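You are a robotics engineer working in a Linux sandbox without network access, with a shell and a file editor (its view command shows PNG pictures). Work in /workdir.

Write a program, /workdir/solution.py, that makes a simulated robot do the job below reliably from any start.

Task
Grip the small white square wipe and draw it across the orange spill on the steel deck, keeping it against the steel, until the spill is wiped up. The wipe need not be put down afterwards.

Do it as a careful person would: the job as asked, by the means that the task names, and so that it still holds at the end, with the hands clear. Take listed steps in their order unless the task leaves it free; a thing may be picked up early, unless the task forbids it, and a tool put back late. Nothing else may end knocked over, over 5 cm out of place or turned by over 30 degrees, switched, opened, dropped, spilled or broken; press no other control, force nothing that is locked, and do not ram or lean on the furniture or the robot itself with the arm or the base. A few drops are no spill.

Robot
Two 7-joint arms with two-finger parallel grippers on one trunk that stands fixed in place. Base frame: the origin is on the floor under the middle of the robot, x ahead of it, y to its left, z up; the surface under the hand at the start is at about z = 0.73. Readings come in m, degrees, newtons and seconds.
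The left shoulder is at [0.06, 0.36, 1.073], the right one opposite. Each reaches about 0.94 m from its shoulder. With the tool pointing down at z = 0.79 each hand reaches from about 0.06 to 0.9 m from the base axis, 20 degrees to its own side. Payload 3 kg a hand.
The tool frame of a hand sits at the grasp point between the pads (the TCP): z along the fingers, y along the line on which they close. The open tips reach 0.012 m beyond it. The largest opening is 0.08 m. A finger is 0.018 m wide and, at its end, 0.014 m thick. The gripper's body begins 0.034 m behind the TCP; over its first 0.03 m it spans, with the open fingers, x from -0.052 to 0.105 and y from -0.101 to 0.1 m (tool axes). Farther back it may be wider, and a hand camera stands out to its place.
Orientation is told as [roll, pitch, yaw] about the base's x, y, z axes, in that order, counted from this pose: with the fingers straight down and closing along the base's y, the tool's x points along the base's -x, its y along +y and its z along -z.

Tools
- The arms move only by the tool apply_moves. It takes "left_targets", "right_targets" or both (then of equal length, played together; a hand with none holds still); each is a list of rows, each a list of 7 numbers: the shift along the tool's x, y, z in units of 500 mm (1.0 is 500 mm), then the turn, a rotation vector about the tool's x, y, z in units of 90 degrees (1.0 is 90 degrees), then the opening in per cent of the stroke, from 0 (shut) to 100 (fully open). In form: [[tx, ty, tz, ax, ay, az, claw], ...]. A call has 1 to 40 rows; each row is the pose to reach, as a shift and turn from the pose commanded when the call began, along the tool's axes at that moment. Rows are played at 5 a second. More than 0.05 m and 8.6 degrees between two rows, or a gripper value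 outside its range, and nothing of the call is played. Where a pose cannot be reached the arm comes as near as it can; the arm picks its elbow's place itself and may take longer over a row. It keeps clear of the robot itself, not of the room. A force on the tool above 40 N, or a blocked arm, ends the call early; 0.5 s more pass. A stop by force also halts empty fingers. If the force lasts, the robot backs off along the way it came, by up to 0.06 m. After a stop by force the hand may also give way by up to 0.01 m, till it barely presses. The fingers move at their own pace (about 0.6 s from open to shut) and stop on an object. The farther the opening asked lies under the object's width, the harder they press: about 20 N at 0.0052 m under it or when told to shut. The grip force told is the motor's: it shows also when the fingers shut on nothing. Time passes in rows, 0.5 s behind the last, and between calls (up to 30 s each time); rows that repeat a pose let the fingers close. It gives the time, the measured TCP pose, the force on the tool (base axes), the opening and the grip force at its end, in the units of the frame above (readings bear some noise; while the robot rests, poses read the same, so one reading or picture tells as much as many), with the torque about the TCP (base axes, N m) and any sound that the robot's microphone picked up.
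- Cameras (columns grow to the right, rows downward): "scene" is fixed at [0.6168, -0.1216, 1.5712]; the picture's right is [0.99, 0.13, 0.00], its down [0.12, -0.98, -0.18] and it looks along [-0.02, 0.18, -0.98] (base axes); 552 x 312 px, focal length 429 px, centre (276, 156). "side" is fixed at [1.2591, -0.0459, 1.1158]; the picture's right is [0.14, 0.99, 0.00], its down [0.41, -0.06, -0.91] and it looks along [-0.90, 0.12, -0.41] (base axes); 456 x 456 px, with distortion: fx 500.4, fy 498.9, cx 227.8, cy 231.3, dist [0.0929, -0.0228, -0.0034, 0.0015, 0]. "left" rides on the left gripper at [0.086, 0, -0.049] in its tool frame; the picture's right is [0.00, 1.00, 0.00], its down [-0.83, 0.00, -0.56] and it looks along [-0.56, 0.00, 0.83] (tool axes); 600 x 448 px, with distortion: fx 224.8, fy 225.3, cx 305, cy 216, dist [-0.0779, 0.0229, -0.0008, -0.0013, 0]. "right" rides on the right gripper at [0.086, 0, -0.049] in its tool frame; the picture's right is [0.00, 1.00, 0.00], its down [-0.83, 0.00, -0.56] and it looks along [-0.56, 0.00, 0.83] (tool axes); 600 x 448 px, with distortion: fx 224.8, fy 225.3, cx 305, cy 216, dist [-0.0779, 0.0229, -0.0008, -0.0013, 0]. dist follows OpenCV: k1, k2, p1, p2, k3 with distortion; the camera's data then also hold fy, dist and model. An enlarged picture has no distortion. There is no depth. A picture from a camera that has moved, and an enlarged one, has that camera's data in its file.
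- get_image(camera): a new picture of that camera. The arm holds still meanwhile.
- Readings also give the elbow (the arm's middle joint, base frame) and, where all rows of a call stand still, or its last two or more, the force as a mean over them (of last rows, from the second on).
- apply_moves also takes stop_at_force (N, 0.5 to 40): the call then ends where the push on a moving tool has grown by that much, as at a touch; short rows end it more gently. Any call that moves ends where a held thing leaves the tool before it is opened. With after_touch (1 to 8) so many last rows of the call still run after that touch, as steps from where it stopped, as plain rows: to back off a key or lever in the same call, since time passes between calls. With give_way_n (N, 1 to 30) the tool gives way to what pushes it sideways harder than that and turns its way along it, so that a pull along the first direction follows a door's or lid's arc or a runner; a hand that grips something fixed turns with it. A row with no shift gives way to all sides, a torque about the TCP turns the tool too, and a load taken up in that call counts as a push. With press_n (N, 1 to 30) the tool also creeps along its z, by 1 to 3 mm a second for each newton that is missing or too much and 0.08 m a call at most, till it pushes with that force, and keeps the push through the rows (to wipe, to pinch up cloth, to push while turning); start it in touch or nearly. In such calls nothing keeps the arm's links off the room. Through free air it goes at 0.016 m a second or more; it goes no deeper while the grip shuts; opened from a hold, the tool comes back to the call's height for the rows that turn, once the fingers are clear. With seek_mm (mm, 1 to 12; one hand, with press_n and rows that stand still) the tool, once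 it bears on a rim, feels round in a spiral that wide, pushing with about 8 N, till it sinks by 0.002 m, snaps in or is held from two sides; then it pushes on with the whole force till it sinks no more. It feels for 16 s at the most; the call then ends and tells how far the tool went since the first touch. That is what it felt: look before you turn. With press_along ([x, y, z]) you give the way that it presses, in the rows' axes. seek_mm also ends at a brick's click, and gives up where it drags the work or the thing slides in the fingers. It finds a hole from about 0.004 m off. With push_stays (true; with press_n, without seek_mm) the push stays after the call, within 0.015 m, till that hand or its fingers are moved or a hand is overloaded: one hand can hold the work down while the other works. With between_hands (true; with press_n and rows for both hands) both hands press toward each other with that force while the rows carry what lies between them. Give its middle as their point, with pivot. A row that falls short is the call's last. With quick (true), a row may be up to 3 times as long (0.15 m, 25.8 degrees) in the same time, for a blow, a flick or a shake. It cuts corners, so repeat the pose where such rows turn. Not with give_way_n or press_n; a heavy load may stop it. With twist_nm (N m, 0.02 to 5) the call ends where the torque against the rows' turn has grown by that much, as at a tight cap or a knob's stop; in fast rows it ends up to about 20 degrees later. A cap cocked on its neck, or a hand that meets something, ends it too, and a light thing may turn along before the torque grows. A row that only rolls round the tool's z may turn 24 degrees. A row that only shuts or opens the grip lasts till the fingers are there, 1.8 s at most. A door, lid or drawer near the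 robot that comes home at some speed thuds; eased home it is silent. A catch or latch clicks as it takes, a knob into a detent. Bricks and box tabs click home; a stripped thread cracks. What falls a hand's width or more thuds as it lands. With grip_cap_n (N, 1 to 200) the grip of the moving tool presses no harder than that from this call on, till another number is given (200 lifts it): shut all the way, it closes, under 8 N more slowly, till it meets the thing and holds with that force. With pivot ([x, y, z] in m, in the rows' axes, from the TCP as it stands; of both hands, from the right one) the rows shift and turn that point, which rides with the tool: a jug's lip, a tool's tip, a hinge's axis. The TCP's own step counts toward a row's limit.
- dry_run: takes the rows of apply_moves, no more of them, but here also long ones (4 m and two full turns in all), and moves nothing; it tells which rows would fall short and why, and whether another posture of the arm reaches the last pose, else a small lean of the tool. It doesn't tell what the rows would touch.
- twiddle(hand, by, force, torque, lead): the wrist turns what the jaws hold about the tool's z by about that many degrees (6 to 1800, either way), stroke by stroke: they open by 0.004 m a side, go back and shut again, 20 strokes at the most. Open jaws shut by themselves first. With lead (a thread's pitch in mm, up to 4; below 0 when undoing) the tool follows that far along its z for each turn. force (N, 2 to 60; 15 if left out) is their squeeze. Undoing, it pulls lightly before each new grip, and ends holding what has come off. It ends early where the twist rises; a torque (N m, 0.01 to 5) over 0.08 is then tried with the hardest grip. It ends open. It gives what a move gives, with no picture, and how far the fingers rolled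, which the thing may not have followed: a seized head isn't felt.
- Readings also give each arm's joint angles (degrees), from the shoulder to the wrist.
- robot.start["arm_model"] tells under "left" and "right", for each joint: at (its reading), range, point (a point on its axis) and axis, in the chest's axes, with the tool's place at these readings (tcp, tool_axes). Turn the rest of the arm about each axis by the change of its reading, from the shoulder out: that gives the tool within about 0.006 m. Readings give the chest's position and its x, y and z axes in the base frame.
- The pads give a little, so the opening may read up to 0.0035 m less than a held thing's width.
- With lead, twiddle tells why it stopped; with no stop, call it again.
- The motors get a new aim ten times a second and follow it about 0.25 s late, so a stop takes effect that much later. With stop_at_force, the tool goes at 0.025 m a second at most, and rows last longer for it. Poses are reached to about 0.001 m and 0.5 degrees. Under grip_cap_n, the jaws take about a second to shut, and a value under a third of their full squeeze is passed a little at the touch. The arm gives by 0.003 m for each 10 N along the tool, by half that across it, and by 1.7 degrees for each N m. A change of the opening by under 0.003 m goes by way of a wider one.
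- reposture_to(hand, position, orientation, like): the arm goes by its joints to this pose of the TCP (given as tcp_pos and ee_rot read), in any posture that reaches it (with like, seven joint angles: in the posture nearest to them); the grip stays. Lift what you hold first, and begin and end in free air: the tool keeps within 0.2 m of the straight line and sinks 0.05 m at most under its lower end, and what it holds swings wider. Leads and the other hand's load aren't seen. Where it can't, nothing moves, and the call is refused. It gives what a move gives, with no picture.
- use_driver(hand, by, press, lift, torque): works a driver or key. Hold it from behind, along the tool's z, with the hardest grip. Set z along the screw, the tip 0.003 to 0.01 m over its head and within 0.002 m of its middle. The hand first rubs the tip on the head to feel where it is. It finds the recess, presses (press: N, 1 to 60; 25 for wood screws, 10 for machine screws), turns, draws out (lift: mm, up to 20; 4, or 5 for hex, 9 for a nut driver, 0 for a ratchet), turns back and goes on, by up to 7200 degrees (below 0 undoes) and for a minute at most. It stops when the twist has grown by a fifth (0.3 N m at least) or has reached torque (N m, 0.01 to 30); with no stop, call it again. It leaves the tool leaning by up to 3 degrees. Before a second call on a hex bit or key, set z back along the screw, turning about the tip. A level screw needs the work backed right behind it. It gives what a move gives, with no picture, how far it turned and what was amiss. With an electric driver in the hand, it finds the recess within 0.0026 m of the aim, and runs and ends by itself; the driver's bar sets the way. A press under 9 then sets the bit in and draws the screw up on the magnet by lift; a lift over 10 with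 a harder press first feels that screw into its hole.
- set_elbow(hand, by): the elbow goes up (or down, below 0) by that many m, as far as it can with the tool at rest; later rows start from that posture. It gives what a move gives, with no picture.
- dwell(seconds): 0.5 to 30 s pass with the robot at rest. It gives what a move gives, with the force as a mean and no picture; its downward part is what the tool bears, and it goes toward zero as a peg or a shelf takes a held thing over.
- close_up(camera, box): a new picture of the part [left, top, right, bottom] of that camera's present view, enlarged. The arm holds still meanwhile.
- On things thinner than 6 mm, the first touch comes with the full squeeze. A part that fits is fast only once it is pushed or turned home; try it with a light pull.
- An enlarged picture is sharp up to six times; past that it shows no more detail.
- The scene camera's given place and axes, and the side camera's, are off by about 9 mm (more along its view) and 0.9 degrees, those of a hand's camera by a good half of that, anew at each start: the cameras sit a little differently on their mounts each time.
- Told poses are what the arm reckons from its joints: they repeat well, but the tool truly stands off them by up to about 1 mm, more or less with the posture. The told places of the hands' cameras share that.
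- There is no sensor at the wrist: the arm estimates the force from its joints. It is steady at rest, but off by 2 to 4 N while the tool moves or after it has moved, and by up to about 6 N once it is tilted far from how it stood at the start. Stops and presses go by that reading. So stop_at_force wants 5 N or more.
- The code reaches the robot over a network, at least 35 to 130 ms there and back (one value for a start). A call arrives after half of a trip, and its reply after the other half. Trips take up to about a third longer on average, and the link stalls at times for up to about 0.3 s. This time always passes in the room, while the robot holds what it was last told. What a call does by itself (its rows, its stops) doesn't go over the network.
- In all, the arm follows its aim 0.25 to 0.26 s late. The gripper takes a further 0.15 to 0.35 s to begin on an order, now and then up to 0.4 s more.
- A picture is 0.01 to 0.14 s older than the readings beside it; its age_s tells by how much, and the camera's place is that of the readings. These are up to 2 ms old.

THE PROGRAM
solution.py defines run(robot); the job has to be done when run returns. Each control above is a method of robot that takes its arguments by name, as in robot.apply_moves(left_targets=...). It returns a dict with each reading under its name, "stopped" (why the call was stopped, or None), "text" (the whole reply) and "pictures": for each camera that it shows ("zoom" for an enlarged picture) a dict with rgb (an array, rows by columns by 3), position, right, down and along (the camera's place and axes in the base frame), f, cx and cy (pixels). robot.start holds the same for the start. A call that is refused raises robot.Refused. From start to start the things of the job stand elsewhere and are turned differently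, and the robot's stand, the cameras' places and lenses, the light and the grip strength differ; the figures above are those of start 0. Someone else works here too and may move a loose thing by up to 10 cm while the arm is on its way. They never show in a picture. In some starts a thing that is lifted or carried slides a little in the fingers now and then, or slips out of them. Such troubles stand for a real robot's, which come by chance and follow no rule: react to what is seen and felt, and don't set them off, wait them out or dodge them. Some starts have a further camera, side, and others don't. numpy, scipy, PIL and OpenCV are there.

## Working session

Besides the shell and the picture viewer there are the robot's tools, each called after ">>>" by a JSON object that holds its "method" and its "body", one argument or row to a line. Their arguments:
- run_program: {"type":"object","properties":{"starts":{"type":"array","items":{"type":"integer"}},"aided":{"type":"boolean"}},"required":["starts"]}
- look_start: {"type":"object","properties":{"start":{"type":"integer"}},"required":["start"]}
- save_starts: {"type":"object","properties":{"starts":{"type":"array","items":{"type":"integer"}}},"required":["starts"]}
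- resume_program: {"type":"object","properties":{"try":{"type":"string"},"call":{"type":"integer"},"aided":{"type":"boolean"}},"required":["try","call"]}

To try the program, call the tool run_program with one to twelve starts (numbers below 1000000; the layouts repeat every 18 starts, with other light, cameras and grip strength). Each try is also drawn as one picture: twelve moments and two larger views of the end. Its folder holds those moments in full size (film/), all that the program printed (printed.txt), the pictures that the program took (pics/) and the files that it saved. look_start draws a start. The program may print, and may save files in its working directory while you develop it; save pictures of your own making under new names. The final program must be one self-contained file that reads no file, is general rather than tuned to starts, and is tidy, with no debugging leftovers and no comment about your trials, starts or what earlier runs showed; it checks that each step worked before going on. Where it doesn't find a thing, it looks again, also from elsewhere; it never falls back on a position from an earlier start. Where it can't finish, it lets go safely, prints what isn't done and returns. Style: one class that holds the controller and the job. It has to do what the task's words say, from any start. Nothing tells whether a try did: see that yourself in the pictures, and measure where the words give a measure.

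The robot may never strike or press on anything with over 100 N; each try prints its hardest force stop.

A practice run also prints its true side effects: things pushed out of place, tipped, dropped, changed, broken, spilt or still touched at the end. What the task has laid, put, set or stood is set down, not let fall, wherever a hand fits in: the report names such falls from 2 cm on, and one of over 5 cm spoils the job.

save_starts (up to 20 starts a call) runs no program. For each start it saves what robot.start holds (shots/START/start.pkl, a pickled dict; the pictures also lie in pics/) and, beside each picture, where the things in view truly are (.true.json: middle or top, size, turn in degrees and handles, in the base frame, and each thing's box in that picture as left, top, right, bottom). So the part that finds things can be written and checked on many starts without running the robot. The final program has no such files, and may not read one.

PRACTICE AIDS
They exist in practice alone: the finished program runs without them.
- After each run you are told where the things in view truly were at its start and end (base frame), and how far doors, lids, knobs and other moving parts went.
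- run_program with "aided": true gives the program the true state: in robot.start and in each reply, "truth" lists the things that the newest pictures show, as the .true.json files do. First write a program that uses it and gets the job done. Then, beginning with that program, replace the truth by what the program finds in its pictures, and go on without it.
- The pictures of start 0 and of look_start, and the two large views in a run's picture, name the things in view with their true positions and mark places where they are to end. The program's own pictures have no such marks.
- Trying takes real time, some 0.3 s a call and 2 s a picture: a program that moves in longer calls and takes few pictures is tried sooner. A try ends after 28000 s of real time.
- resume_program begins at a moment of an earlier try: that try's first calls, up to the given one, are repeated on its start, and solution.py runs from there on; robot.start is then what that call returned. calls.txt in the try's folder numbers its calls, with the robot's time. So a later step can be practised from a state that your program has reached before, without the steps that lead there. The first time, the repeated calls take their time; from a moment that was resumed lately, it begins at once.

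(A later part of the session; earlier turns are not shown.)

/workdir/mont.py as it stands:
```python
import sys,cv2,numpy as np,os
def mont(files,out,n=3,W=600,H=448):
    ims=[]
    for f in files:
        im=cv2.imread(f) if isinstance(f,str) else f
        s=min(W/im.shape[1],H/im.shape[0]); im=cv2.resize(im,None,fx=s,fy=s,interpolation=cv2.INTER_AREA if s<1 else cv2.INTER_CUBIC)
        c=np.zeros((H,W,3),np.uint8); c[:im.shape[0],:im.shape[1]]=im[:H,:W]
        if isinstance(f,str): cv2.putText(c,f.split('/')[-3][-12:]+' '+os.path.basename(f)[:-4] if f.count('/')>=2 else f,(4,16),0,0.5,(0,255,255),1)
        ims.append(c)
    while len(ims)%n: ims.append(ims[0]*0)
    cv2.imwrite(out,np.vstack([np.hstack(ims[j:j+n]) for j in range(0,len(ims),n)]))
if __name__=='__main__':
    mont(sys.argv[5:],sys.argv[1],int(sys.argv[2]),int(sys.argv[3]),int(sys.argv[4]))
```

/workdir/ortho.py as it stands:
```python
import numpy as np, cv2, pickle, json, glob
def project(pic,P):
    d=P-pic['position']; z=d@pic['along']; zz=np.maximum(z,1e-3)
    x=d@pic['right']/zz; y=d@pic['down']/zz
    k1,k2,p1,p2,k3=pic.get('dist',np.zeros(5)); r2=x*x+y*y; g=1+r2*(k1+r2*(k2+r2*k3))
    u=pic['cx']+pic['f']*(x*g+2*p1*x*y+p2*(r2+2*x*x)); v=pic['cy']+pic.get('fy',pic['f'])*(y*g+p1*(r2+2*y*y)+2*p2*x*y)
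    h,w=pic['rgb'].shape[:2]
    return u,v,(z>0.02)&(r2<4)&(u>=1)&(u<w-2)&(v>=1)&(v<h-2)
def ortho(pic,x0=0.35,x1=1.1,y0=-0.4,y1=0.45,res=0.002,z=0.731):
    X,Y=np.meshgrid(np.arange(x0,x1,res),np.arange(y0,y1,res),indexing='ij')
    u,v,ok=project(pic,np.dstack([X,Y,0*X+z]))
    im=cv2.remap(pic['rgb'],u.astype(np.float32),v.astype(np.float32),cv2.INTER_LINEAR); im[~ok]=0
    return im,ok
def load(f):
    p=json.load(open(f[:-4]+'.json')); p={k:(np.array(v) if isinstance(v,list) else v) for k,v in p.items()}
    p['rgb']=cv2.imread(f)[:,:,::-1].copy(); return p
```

>>> {"method": "run_program", "body": {
  "starts": [689638,306729,28068,875129,268268,494080,342305,227377,915878]
}}

```text
start 689638: the program ran to its end; ended at 87 s after 32 calls; force stops 0; side effects: none; picture: runs/011_start689638/film.png
truly, at the start (base frame, m): lint-free wipe middle [0.825, 0.037, 0.731], its own corners [[0.752, 0.116, 0.731], [0.748, -0.032, 0.732], [0.895, -0.039, 0.731], [0.899, 0.108, 0.731]], 100% lying open; pipette comb middle [0.8, 0.29, 0.815], turned -90.0 degrees; digital scale tare button middle [0.779, 0.495, 0.749], slid to -0.0 (shut 0.0, open 0.002); glass tube middle [0.8, -0.286, 0.788], turned -90.0 degrees; glass tube middle [0.8, -0.358, 0.788], turned -90.0 degrees; blue tube stand middle [0.8, -0.36, 0.755], turned -90.0 degrees; glass tube middle [0.953, -0.29, 1.01], turned -90.0 degrees; glass tube middle [0.953, -0.262, 1.01], turned -90.0 degrees; glass tube middle [0.953, -0.318, 1.01], turned -90.0 degrees; glass tube middle [0.953, -0.233, 1.01], turned -90.0 degrees; glass tube middle [0.953, -0.205, 1.01], turned -90.0 degrees; digital scale middle [0.865, 0.55, 0.739], turned -90.0 degrees; glass tube middle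 [0.953, -0.176, 1.01], turned -90.0 degrees; glass tube middle [0.953, -0.148, 1.01], turned -90.0 degrees; glass tube middle [0.955, -0.4, 0.955], turned -90.0 degrees; glass tube middle [0.955, -0.428, 0.955], turned -90.0 degrees
truly, at the end (base frame, m): lint-free wipe middle [0.635, 0.174, 0.737], its own corners [[0.56, 0.226, 0.735], [0.568, 0.153, 0.731], [0.711, 0.128, 0.731], [0.664, 0.172, 0.731]], 46% lying open; pipette comb middle [0.8, 0.29, 0.815], turned -90.0 degrees; glass tube middle [0.8, -0.358, 0.788], turned -90.0 degrees; glass tube middle [0.8, -0.286, 0.788], turned -90.0 degrees; glass tube middle [0.953, -0.148, 1.01], turned -90.0 degrees; glass tube middle [0.953, -0.176, 1.01], turned -90.0 degrees; blue tube stand middle [0.8, -0.36, 0.755], turned -90.0 degrees; glass tube middle [0.953, -0.205, 1.01], turned -90.0 degrees; glass tube middle [0.953, -0.233, 1.01], turned -90.0 degrees
truly, parts that move: digital scale tare button slides from 0 (shut) to 2 (open) mm: -0 at the start, -0 to -0 on the way, -0 at the end; far left machine door turns from 0 (shut) to 100 (open) degrees: 0 at the start, 0 to 0 on the way, 0 at the end; middle left machine door turns from 0 (shut) to 100 (open) degrees: 0 at the start, 0 to 0 on the way, 0 at the end
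The spill is wiped up.

start 306729: the program ran to its end; ended at 85 s after 31 calls; force stops 0; side effects: none; picture: runs/011_start306729/film.png
truly, at the start (base frame, m): lint-free wipe middle [0.825, 0.087, 0.731], its own corners [[0.752, 0.166, 0.731], [0.748, 0.018, 0.732], [0.895, 0.011, 0.731], [0.899, 0.158, 0.731]], 100% lying open; pipette comb middle [0.8, 0.34, 0.815], turned -90.0 degrees; glass tube middle [0.8, -0.236, 0.788], turned -90.0 degrees; glass tube middle [0.8, -0.308, 0.788], turned -90.0 degrees; digital scale tare button middle [0.779, 0.545, 0.749], slid to -0.0 (shut 0.0, open 0.002); blue tube stand middle [0.8, -0.31, 0.755], turned -90.0 degrees
truly, at the end (base frame, m): lint-free wipe middle [0.628, 0.232, 0.737], its own corners [[0.54, 0.265, 0.734], [0.569, 0.202, 0.731], [0.707, 0.194, 0.731], [0.656, 0.221, 0.731]], 46% lying open; pipette comb middle [0.8, 0.34, 0.815], turned -90.0 degrees; glass tube middle [0.8, -0.236, 0.788], turned -90.0 degrees; glass tube middle [0.953, -0.098, 1.01], turned -90.0 degrees; glass tube middle [0.8, -0.308, 0.788], turned -90.0 degrees; glass tube middle [0.953, -0.126, 1.01], turned -90.0 degrees; hex key middle [0.912, -0.1, 0.732], turned -70.0 degrees; glass tube middle [0.953, -0.155, 1.01], turned -90.0 degrees; blue tube stand middle [0.8, -0.31, 0.755], turned -90.0 degrees; glass tube middle [0.953, -0.183, 1.01], turned -90.0 degrees; reject pot middle [0.815, -0.55, 0.773], turned -90.0 degrees
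truly, parts that move: digital scale tare button slides from 0 (shut) to 2 (open) mm: -0 at the start, -0 to -0 on the way, -0 at the end; far left machine door turns from 0 (shut) to 100 (open) degrees: 0 at the start, 0 to 0 on the way, 0 at the end; middle left machine door turns from 0 (shut) to 100 (open) degrees: 0 at the start, 0 to 0 on the way, 0 at the end
The spill is wiped up.

start 28068: the program ran to its end; ended at 89 s after 31 calls; force stops 0; side effects: none; picture: runs/011_start28068/film.png
truly, at the start (base frame, m): lint-free wipe middle [0.725, 0.037, 0.731], its own corners [[0.652, 0.116, 0.731], [0.648, -0.031, 0.732], [0.795, -0.039, 0.731], [0.799, 0.108, 0.731]], 100% lying open; pipette comb middle [0.7, 0.29, 0.815], turned -90.0 degrees; glass tube middle [0.7, -0.286, 0.788], turned -90.0 degrees; glass tube middle [0.7, -0.358, 0.788], turned -90.0 degrees; blue tube stand middle [0.7, -0.36, 0.755], turned -90.0 degrees; digital scale tare button middle [0.679, 0.495, 0.749], slid to -0.0 (shut 0.0, open 0.002); glass tube middle [0.853, -0.261, 1.01], turned -90.0 degrees; glass tube middle [0.853, -0.29, 1.01], turned -90.0 degrees; glass tube middle [0.853, -0.233, 1.01], turned -90.0 degrees; glass tube middle [0.853, -0.318, 1.01], turned -90.0 degrees; glass tube middle [0.853, -0.205, 1.01], turned -90.0 degrees; glass tube middle [0.853, -0.176, 1.01], turned -90.0 degrees; hex key middle [0.773, -0.15, 0.732], turned -70.0 degrees; glass tube middle [0.853, -0.148, 1.01], turned -90.0 degrees; glass tube middle [0.855, -0.4, 0.955], turned -90.0 degrees; glass tube middle [0.855, -0.428, 0.955], turned -90.0 degrees
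truly, at the end (base frame, m): lint-free wipe middle [0.515, 0.19, 0.737], its own corners [[0.431, 0.183, 0.731], [0.492, 0.135, 0.731], [0.584, 0.13, 0.735], [0.534, 0.257, 0.731]], 52% lying open; glass tube middle [0.7, -0.358, 0.788], turned -90.0 degrees; glass tube middle [0.7, -0.286, 0.788], turned -90.0 degrees; blue tube stand middle [0.7, -0.36, 0.755], turned -90.0 degrees; pipette comb middle [0.7, 0.29, 0.815], turned -90.0 degrees; hex key middle [0.773, -0.15, 0.732], turned -70.0 degrees; reject pot middle [0.715, -0.6, 0.773], turned -90.0 degrees; glass tube middle [0.855, -0.4, 0.955], turned -90.0 degrees; glass tube middle [0.855, -0.428, 0.955], turned -90.0 degrees; glass tube middle [0.855, -0.457, 0.955], turned -90.0 degrees; glass tube middle [0.853, -0.148, 1.01], turned -90.0 degrees; glass tube middle [0.853, -0.318, 1.01], turned -90.0 degrees; glass tube middle [0.855, -0.485, 0.955], turned -90.0 degrees; glass tube middle [0.855, -0.513, 0.955], turned -90.0 degrees; glass tube middle [0.853, -0.29, 1.01], turned -90.0 degrees; glass tube middle [0.853, -0.176, 1.01], turned -90.0 degrees
truly, parts that move: digital scale tare button slides from 0 (shut) to 2 (open) mm: -0 at the start, -0 to -0 on the way, -0 at the end; far left machine door turns from 0 (shut) to 100 (open) degrees: 0 at the start, 0 to 0 on the way, 0 at the end; middle left machine door turns from 0 (shut) to 100 (open) degrees: 0 at the start, 0 to 0 on the way, 0 at the end
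The spill is wiped up.

start 875129: the program ran to its end; ended at 90 s after 31 calls; force stops 0; side effects: none; picture: runs/011_start875129/film.png
truly, at the start (base frame, m): lint-free wipe middle [0.725, 0.087, 0.731], its own corners [[0.652, 0.166, 0.731], [0.648, 0.018, 0.732], [0.795, 0.011, 0.731], [0.799, 0.158, 0.731]], 100% lying open; pipette comb middle [0.7, 0.34, 0.815], turned -90.0 degrees; glass tube middle [0.7, -0.236, 0.788], turned -90.0 degrees; hex key middle [0.634, -0.1, 0.732], turned -70.0 degrees; glass tube middle [0.7, -0.308, 0.788], turned -90.0 degrees; blue tube stand middle [0.7, -0.31, 0.755], turned -90.0 degrees; digital scale tare button middle [0.679, 0.545, 0.749], slid to -0.0 (shut 0.0, open 0.002); plate carrier middle [0.931, -0.309, 0.968], turned to 0.0 degrees (shut 0.0, open 180.0); pipette comb middle [0.965, 0.091, 0.751], turned -82.0 degrees
truly, at the end (base frame, m): lint-free wipe middle [0.513, 0.233, 0.739], its own corners [[0.422, 0.243, 0.733], [0.475, 0.186, 0.731], [0.581, 0.22, 0.731], [0.549, 0.235, 0.731]], 39% lying open; hex key middle [0.634, -0.1, 0.732], turned -70.0 degrees; glass tube middle [0.7, -0.308, 0.788], turned -90.0 degrees; glass tube middle [0.7, -0.236, 0.788], turned -90.0 degrees; blue tube stand middle [0.7, -0.31, 0.755], turned -90.0 degrees; reject pot middle [0.715, -0.55, 0.773], turned -90.0 degrees; pipette comb middle [0.7, 0.34, 0.815], turned -90.0 degrees; glass tube middle [0.855, -0.378, 0.955], turned -90.0 degrees; glass tube middle [0.855, -0.35, 0.955], turned -90.0 degrees; glass tube middle [0.886, -0.35, 0.955], turned -90.0 degrees
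truly, parts that move: digital scale tare button slides from 0 (shut) to 2 (open) mm: -0 at the start, -0 to -0 on the way, -0 at the end; plate carrier turns from 0 (shut) to 180 (open) degrees: 0 at the start, 0 to 0 on the way, 0 at the end; lift column slides from 0 (shut) to 120 (open) mm: -0 at the start, -0 to -0 on the way, -0 at the end
The spill is wiped up.

start 268268: the program ran to its end; ended at 88 s after 32 calls; force stops 0; side effects: none; picture: runs/011_start268268/film.png
truly, at the start (base frame, m): lint-free wipe middle [0.775, 0.037, 0.731], its own corners [[0.702, 0.116, 0.731], [0.698, -0.031, 0.732], [0.845, -0.039, 0.731], [0.849, 0.108, 0.731]], 100% lying open; pipette comb middle [0.75, 0.29, 0.815], turned -90.0 degrees; glass tube middle [0.75, -0.286, 0.788], turned -90.0 degrees; glass tube middle [0.75, -0.358, 0.788], turned -90.0 degrees; blue tube stand middle [0.75, -0.36, 0.755], turned -90.0 degrees; glass tube middle [0.903, -0.29, 1.01], turned -90.0 degrees; glass tube middle [0.903, -0.261, 1.01], turned -90.0 degrees; glass tube middle [0.903, -0.318, 1.01], turned -90.0 degrees; glass tube middle [0.903, -0.233, 1.01], turned -90.0 degrees; glass tube middle [0.903, -0.205, 1.01], turned -90.0 degrees; glass tube middle [0.903, -0.176, 1.01], turned -90.0 degrees; glass tube middle [0.905, -0.4, 0.955], turned -90.0 degrees; glass tube middle [0.903, -0.148, 1.01], turned -90.0 degrees; glass tube middle [0.905, -0.428, 0.955], turned -90.0 degrees; digital scale tare button middle [0.729, 0.495, 0.749], slid to -0.0 (shut 0.0, open 0.002); glass tube middle [0.905, -0.457, 0.955], turned -90.0 degrees
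truly, at the end (base frame, m): lint-free wipe middle [0.568, 0.178, 0.736], its own corners [[0.499, 0.238, 0.731], [0.506, 0.152, 0.731], [0.647, 0.132, 0.731], [0.583, 0.189, 0.732]], 47% lying open; glass tube middle [0.75, -0.358, 0.788], turned -90.0 degrees; pipette comb middle [0.75, 0.29, 0.815], turned -90.0 degrees; glass tube middle [0.75, -0.286, 0.788], turned -90.0 degrees; blue tube stand middle [0.75, -0.36, 0.755], turned -90.0 degrees; glass tube middle [0.903, -0.148, 1.01], turned -90.0 degrees; glass tube middle [0.903, -0.176, 1.01], turned -90.0 degrees; reject pot middle [0.765, -0.6, 0.773], turned -90.0 degrees; glass tube middle [0.903, -0.205, 1.01], turned -90.0 degrees; glass tube middle [0.905, -0.4, 0.955], turned -90.0 degrees; glass tube middle [0.905, -0.428, 0.955], turned -90.0 degrees; glass tube middle [0.905, -0.457, 0.955], turned -90.0 degrees; glass tube middle [0.903, -0.233, 1.01], turned -90.0 degrees
truly, parts that move: digital scale tare button slides from 0 (shut) to 2 (open) mm: -0 at the start, -0 to -0 on the way, -0 at the end
The spill is wiped up.

start 494080: the program ran to its end; ended at 89 s after 34 calls; force stops 0; side effects: none; picture: runs/011_start494080/film.png
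truly, at the start (base frame, m): lint-free wipe middle [0.775, 0.037, 0.731], its own corners [[0.702, 0.116, 0.731], [0.698, -0.032, 0.732], [0.845, -0.039, 0.731], [0.849, 0.108, 0.731]], 100% lying open; pipette comb middle [0.75, 0.29, 0.815], turned -90.0 degrees; glass tube middle [0.75, -0.286, 0.788], turned -90.0 degrees; glass tube middle [0.75, -0.358, 0.788], turned -90.0 degrees; blue tube stand middle [0.75, -0.36, 0.755], turned -90.0 degrees; digital scale tare button middle [0.729, 0.495, 0.749], slid to -0.0 (shut 0.0, open 0.002); hex key middle [0.835, -0.15, 0.732], turned -70.0 degrees
truly, at the end (base frame, m): lint-free wipe middle [0.569, 0.161, 0.738], its own corners [[0.511, 0.22, 0.731], [0.52, 0.123, 0.731], [0.638, 0.11, 0.734], [0.595, 0.147, 0.731]], 39% lying open; glass tube middle [0.75, -0.286, 0.788], turned -90.0 degrees; glass tube middle [0.75, -0.358, 0.788], turned -90.0 degrees; hex key middle [0.835, -0.15, 0.732], turned -70.0 degrees; blue tube stand middle [0.75, -0.36, 0.755], turned -90.0 degrees; reject pot middle [0.765, -0.6, 0.773], turned -90.0 degrees; glass tube middle [0.905, -0.4, 0.955], turned -90.0 degrees; glass tube middle [0.905, -0.428, 0.955], turned -90.0 degrees; glass tube middle [0.905, -0.457, 0.955], turned -90.0 degrees
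truly, parts that move: digital scale tare button slides from 0 (shut) to 2 (open) mm: -0 at the start, -0 to -0 on the way, -0 at the end; far left machine door turns from 0 (shut) to 100 (open) degrees: 0 at the start, 0 to 0 on the way, 0 at the end; middle left machine door turns from 0 (shut) to 100 (open) degrees: 0 at the start, 0 to 0 on the way, 0 at the end
The spill is wiped up.

start 342305: the program ran to its end; ended at 93 s after 34 calls; force stops 0; side effects: none; picture: runs/011_start342305/film.png
truly, at the start (base frame, m): lint-free wipe middle [0.725, 0.037, 0.731], its own corners [[0.652, 0.116, 0.731], [0.648, -0.032, 0.732], [0.795, -0.039, 0.731], [0.799, 0.108, 0.731]], 100% lying open; pipette comb middle [0.7, 0.29, 0.815], turned -90.0 degrees; glass tube middle [0.7, -0.286, 0.788], turned -90.0 degrees; glass tube middle [0.7, -0.358, 0.788], turned -90.0 degrees; blue tube stand middle [0.7, -0.36, 0.755], turned -90.0 degrees; glass tube middle [0.855, -0.4, 0.955], turned -90.0 degrees; digital scale tare button middle [0.679, 0.495, 0.749], slid to -0.0 (shut 0.0, open 0.002); glass tube middle [0.855, -0.428, 0.955], turned -90.0 degrees; hex key middle [0.845, -0.15, 0.732], turned -70.0 degrees; glass tube middle [0.885, -0.4, 0.955], turned -90.0 degrees; glass tube middle [0.855, -0.457, 0.955], turned -90.0 degrees; glass tube middle [0.886, -0.429, 0.955], turned -90.0 degrees; plate carrier middle [0.931, -0.359, 0.968], turned to 0.0 degrees (shut 0.0, open 180.0); glass tube middle [0.916, -0.4, 0.955], turned -90.0 degrees; glass tube middle [0.886, -0.457, 0.955], turned -90.0 degrees; pipette comb middle [0.965, 0.041, 0.751], turned -82.0 degrees
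truly, at the end (base frame, m): lint-free wipe middle [0.514, 0.167, 0.738], its own corners [[0.44, 0.223, 0.731], [0.471, 0.123, 0.731], [0.592, 0.125, 0.738], [0.532, 0.175, 0.731]], 41% lying open; glass tube middle [0.7, -0.286, 0.788], turned -90.0 degrees; glass tube middle [0.7, -0.358, 0.788], turned -90.0 degrees; blue tube stand middle [0.7, -0.36, 0.755], turned -90.0 degrees; reject pot middle [0.715, -0.6, 0.773], turned -90.0 degrees; glass tube middle [0.855, -0.4, 0.955], turned -90.0 degrees; glass tube middle [0.855, -0.428, 0.955], turned -90.0 degrees; glass tube middle [0.855, -0.457, 0.955], turned -90.0 degrees; glass tube middle [0.855, -0.485, 0.955], turned -90.0 degrees; hex key middle [0.845, -0.15, 0.732], turned -70.0 degrees; glass tube middle [0.855, -0.514, 0.955], turned -90.0 degrees; glass tube middle [0.855, -0.542, 0.955], turned -90.0 degrees; glass tube middle [0.855, -0.57, 0.955], turned -90.0 degrees; glass tube middle [0.886, -0.457, 0.955], turned -90.0 degrees; glass tube middle [0.885, -0.485, 0.955], turned -90.0 degrees; glass tube middle [0.885, -0.514, 0.955], turned -90.0 degrees
truly, parts that move: digital scale tare button slides from 0 (shut) to 2 (open) mm: -0 at the start, -0 to -0 on the way, -0 at the end; plate carrier turns from 0 (shut) to 180 (open) degrees: 0 at the start, 0 to 0 on the way, 0 at the end; lift column slides from 0 (shut) to 120 (open) mm: -0 at the start, -0 to -0 on the way, -0 at the end
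The spill is wiped up.

start 227377: the program ran to its end; ended at 87 s after 34 calls; force stops 0; side effects: none; picture: runs/011_start227377/film.png
truly, at the start (base frame, m): lint-free wipe middle [0.775, 0.037, 0.731], its own corners [[0.702, 0.116, 0.731], [0.698, -0.032, 0.732], [0.845, -0.039, 0.731], [0.849, 0.108, 0.731]], 100% lying open; pipette comb middle [0.75, 0.29, 0.815], turned -90.0 degrees; glass tube middle [0.75, -0.358, 0.788], turned -90.0 degrees; glass tube middle [0.75, -0.286, 0.788], turned -90.0 degrees; blue tube stand middle [0.75, -0.36, 0.755], turned -90.0 degrees; glass tube middle [0.903, -0.262, 1.01], turned -90.0 degrees; glass tube middle [0.905, -0.4, 0.955], turned -90.0 degrees; glass tube middle [0.903, -0.233, 1.01], turned -90.0 degrees; glass tube middle [0.905, -0.428, 0.955], turned -90.0 degrees; glass tube middle [0.903, -0.205, 1.01], turned -90.0 degrees; glass tube middle [0.905, -0.457, 0.955], turned -90.0 degrees; glass tube middle [0.903, -0.176, 1.01], turned -90.0 degrees; glass tube middle [0.935, -0.4, 0.955], turned -90.0 degrees; glass tube middle [0.905, -0.485, 0.955], turned -90.0 degrees; glass tube middle [0.903, -0.148, 1.01], turned -90.0 degrees; glass tube middle [0.936, -0.429, 0.955], turned -90.0 degrees
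truly, at the end (base frame, m): lint-free wipe middle [0.569, 0.171, 0.736], its own corners [[0.505, 0.216, 0.731], [0.513, 0.136, 0.731], [0.656, 0.146, 0.731], [0.613, 0.166, 0.731]], 46% lying open; glass tube middle [0.75, -0.286, 0.788], turned -90.0 degrees; hex key middle [0.783, -0.15, 0.732], turned -70.0 degrees; glass tube middle [0.75, -0.358, 0.788], turned -90.0 degrees; glass tube middle [0.903, -0.148, 1.01], turned -90.0 degrees; glass tube middle [0.903, -0.176, 1.01], turned -90.0 degrees; glass tube middle [0.903, -0.205, 1.01], turned -90.0 degrees; blue tube stand middle [0.75, -0.36, 0.755], turned -90.0 degrees; glass tube middle [0.903, -0.233, 1.01], turned -90.0 degrees; glass tube middle [0.903, -0.262, 1.01], turned -90.0 degrees; reject pot middle [0.765, -0.6, 0.773], turned -90.0 degrees; glass tube middle [0.905, -0.4, 0.955], turned -90.0 degrees; glass tube middle [0.905, -0.428, 0.955], turned -90.0 degrees; glass tube middle [0.905, -0.457, 0.955], turned -90.0 degrees
truly, parts that move: digital scale tare button slides from 0 (shut) to 2 (open) mm: -0 at the start, -0 to -0 on the way, -0 at the end
The spill is wiped up.

start 915878: the program ran to its end; ended at 89 s after 31 calls; force stops 0; side effects: none; picture: runs/011_start915878/film.png
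truly, at the start (base frame, m): lint-free wipe middle [0.825, -0.013, 0.731], its own corners [[0.752, 0.066, 0.731], [0.748, -0.082, 0.732], [0.895, -0.089, 0.731], [0.899, 0.058, 0.731]], 100% lying open; glass tube middle [0.8, -0.336, 0.788], turned -90.0 degrees; pipette comb middle [0.8, 0.24, 0.815], turned -90.0 degrees; glass tube middle [0.8, -0.408, 0.788], turned -90.0 degrees; hex key middle [0.832, -0.2, 0.732], turned -70.0 degrees; blue tube stand middle [0.8, -0.41, 0.755], turned -90.0 degrees; digital scale tare button middle [0.779, 0.445, 0.749], slid to -0.0 (shut 0.0, open 0.002)
truly, at the end (base frame, m): lint-free wipe middle [0.635, -0.312, 0.735], its own corners [[0.563, -0.276, 0.731], [0.559, -0.299, 0.734], [0.666, -0.39, 0.731], [0.708, -0.254, 0.731]], 68% lying open; hex key middle [0.832, -0.2, 0.732], turned -70.0 degrees; pipette comb middle [0.8, 0.24, 0.815], turned -90.0 degrees; glass tube middle [0.8, -0.336, 0.788], turned -90.0 degrees; digital scale tare button middle [0.779, 0.445, 0.749], slid to -0.0 (shut 0.0, open 0.002); spray bottle trigger middle [0.786, 0.702, 0.955], turned to -0.0 degrees (shut 0.0, open 20.0)
truly, parts that move: digital scale tare button slides from 0 (shut) to 2 (open) mm: -0 at the start, -0 to -0 on the way, -0 at the end; spray bottle trigger turns from 0 (shut) to 20 (open) degrees: -0 at the start, -0 to -0 on the way, -0 at the end; lift column slides from 0 (shut) to 120 (open) mm: -0 at the start, -0 to -0 on the way, -0 at the end; far left machine door turns from 0 (shut) to 100 (open) degrees: 0 at the start, 0 to 0 on the way, 0 at the end; middle left machine door turns from 0 (shut) to 100 (open) degrees: 0 at the start, 0 to 0 on the way, 0 at the end; plate carrier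 turns from 0 (shut) to 180 (open) degrees: 0 at the start, 0 to 0 on the way, 0 at the end
The spill is wiped up.
```

```bash
cd /workdir && python3 check.py runs/011_* | cut -c1-40 | head -0; python3 check.py runs/011_* > /dev/null; ls -la view/m.png
```

```text
-rw-r--r-- 1 agent agent 1220571 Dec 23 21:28 view/m.png
```

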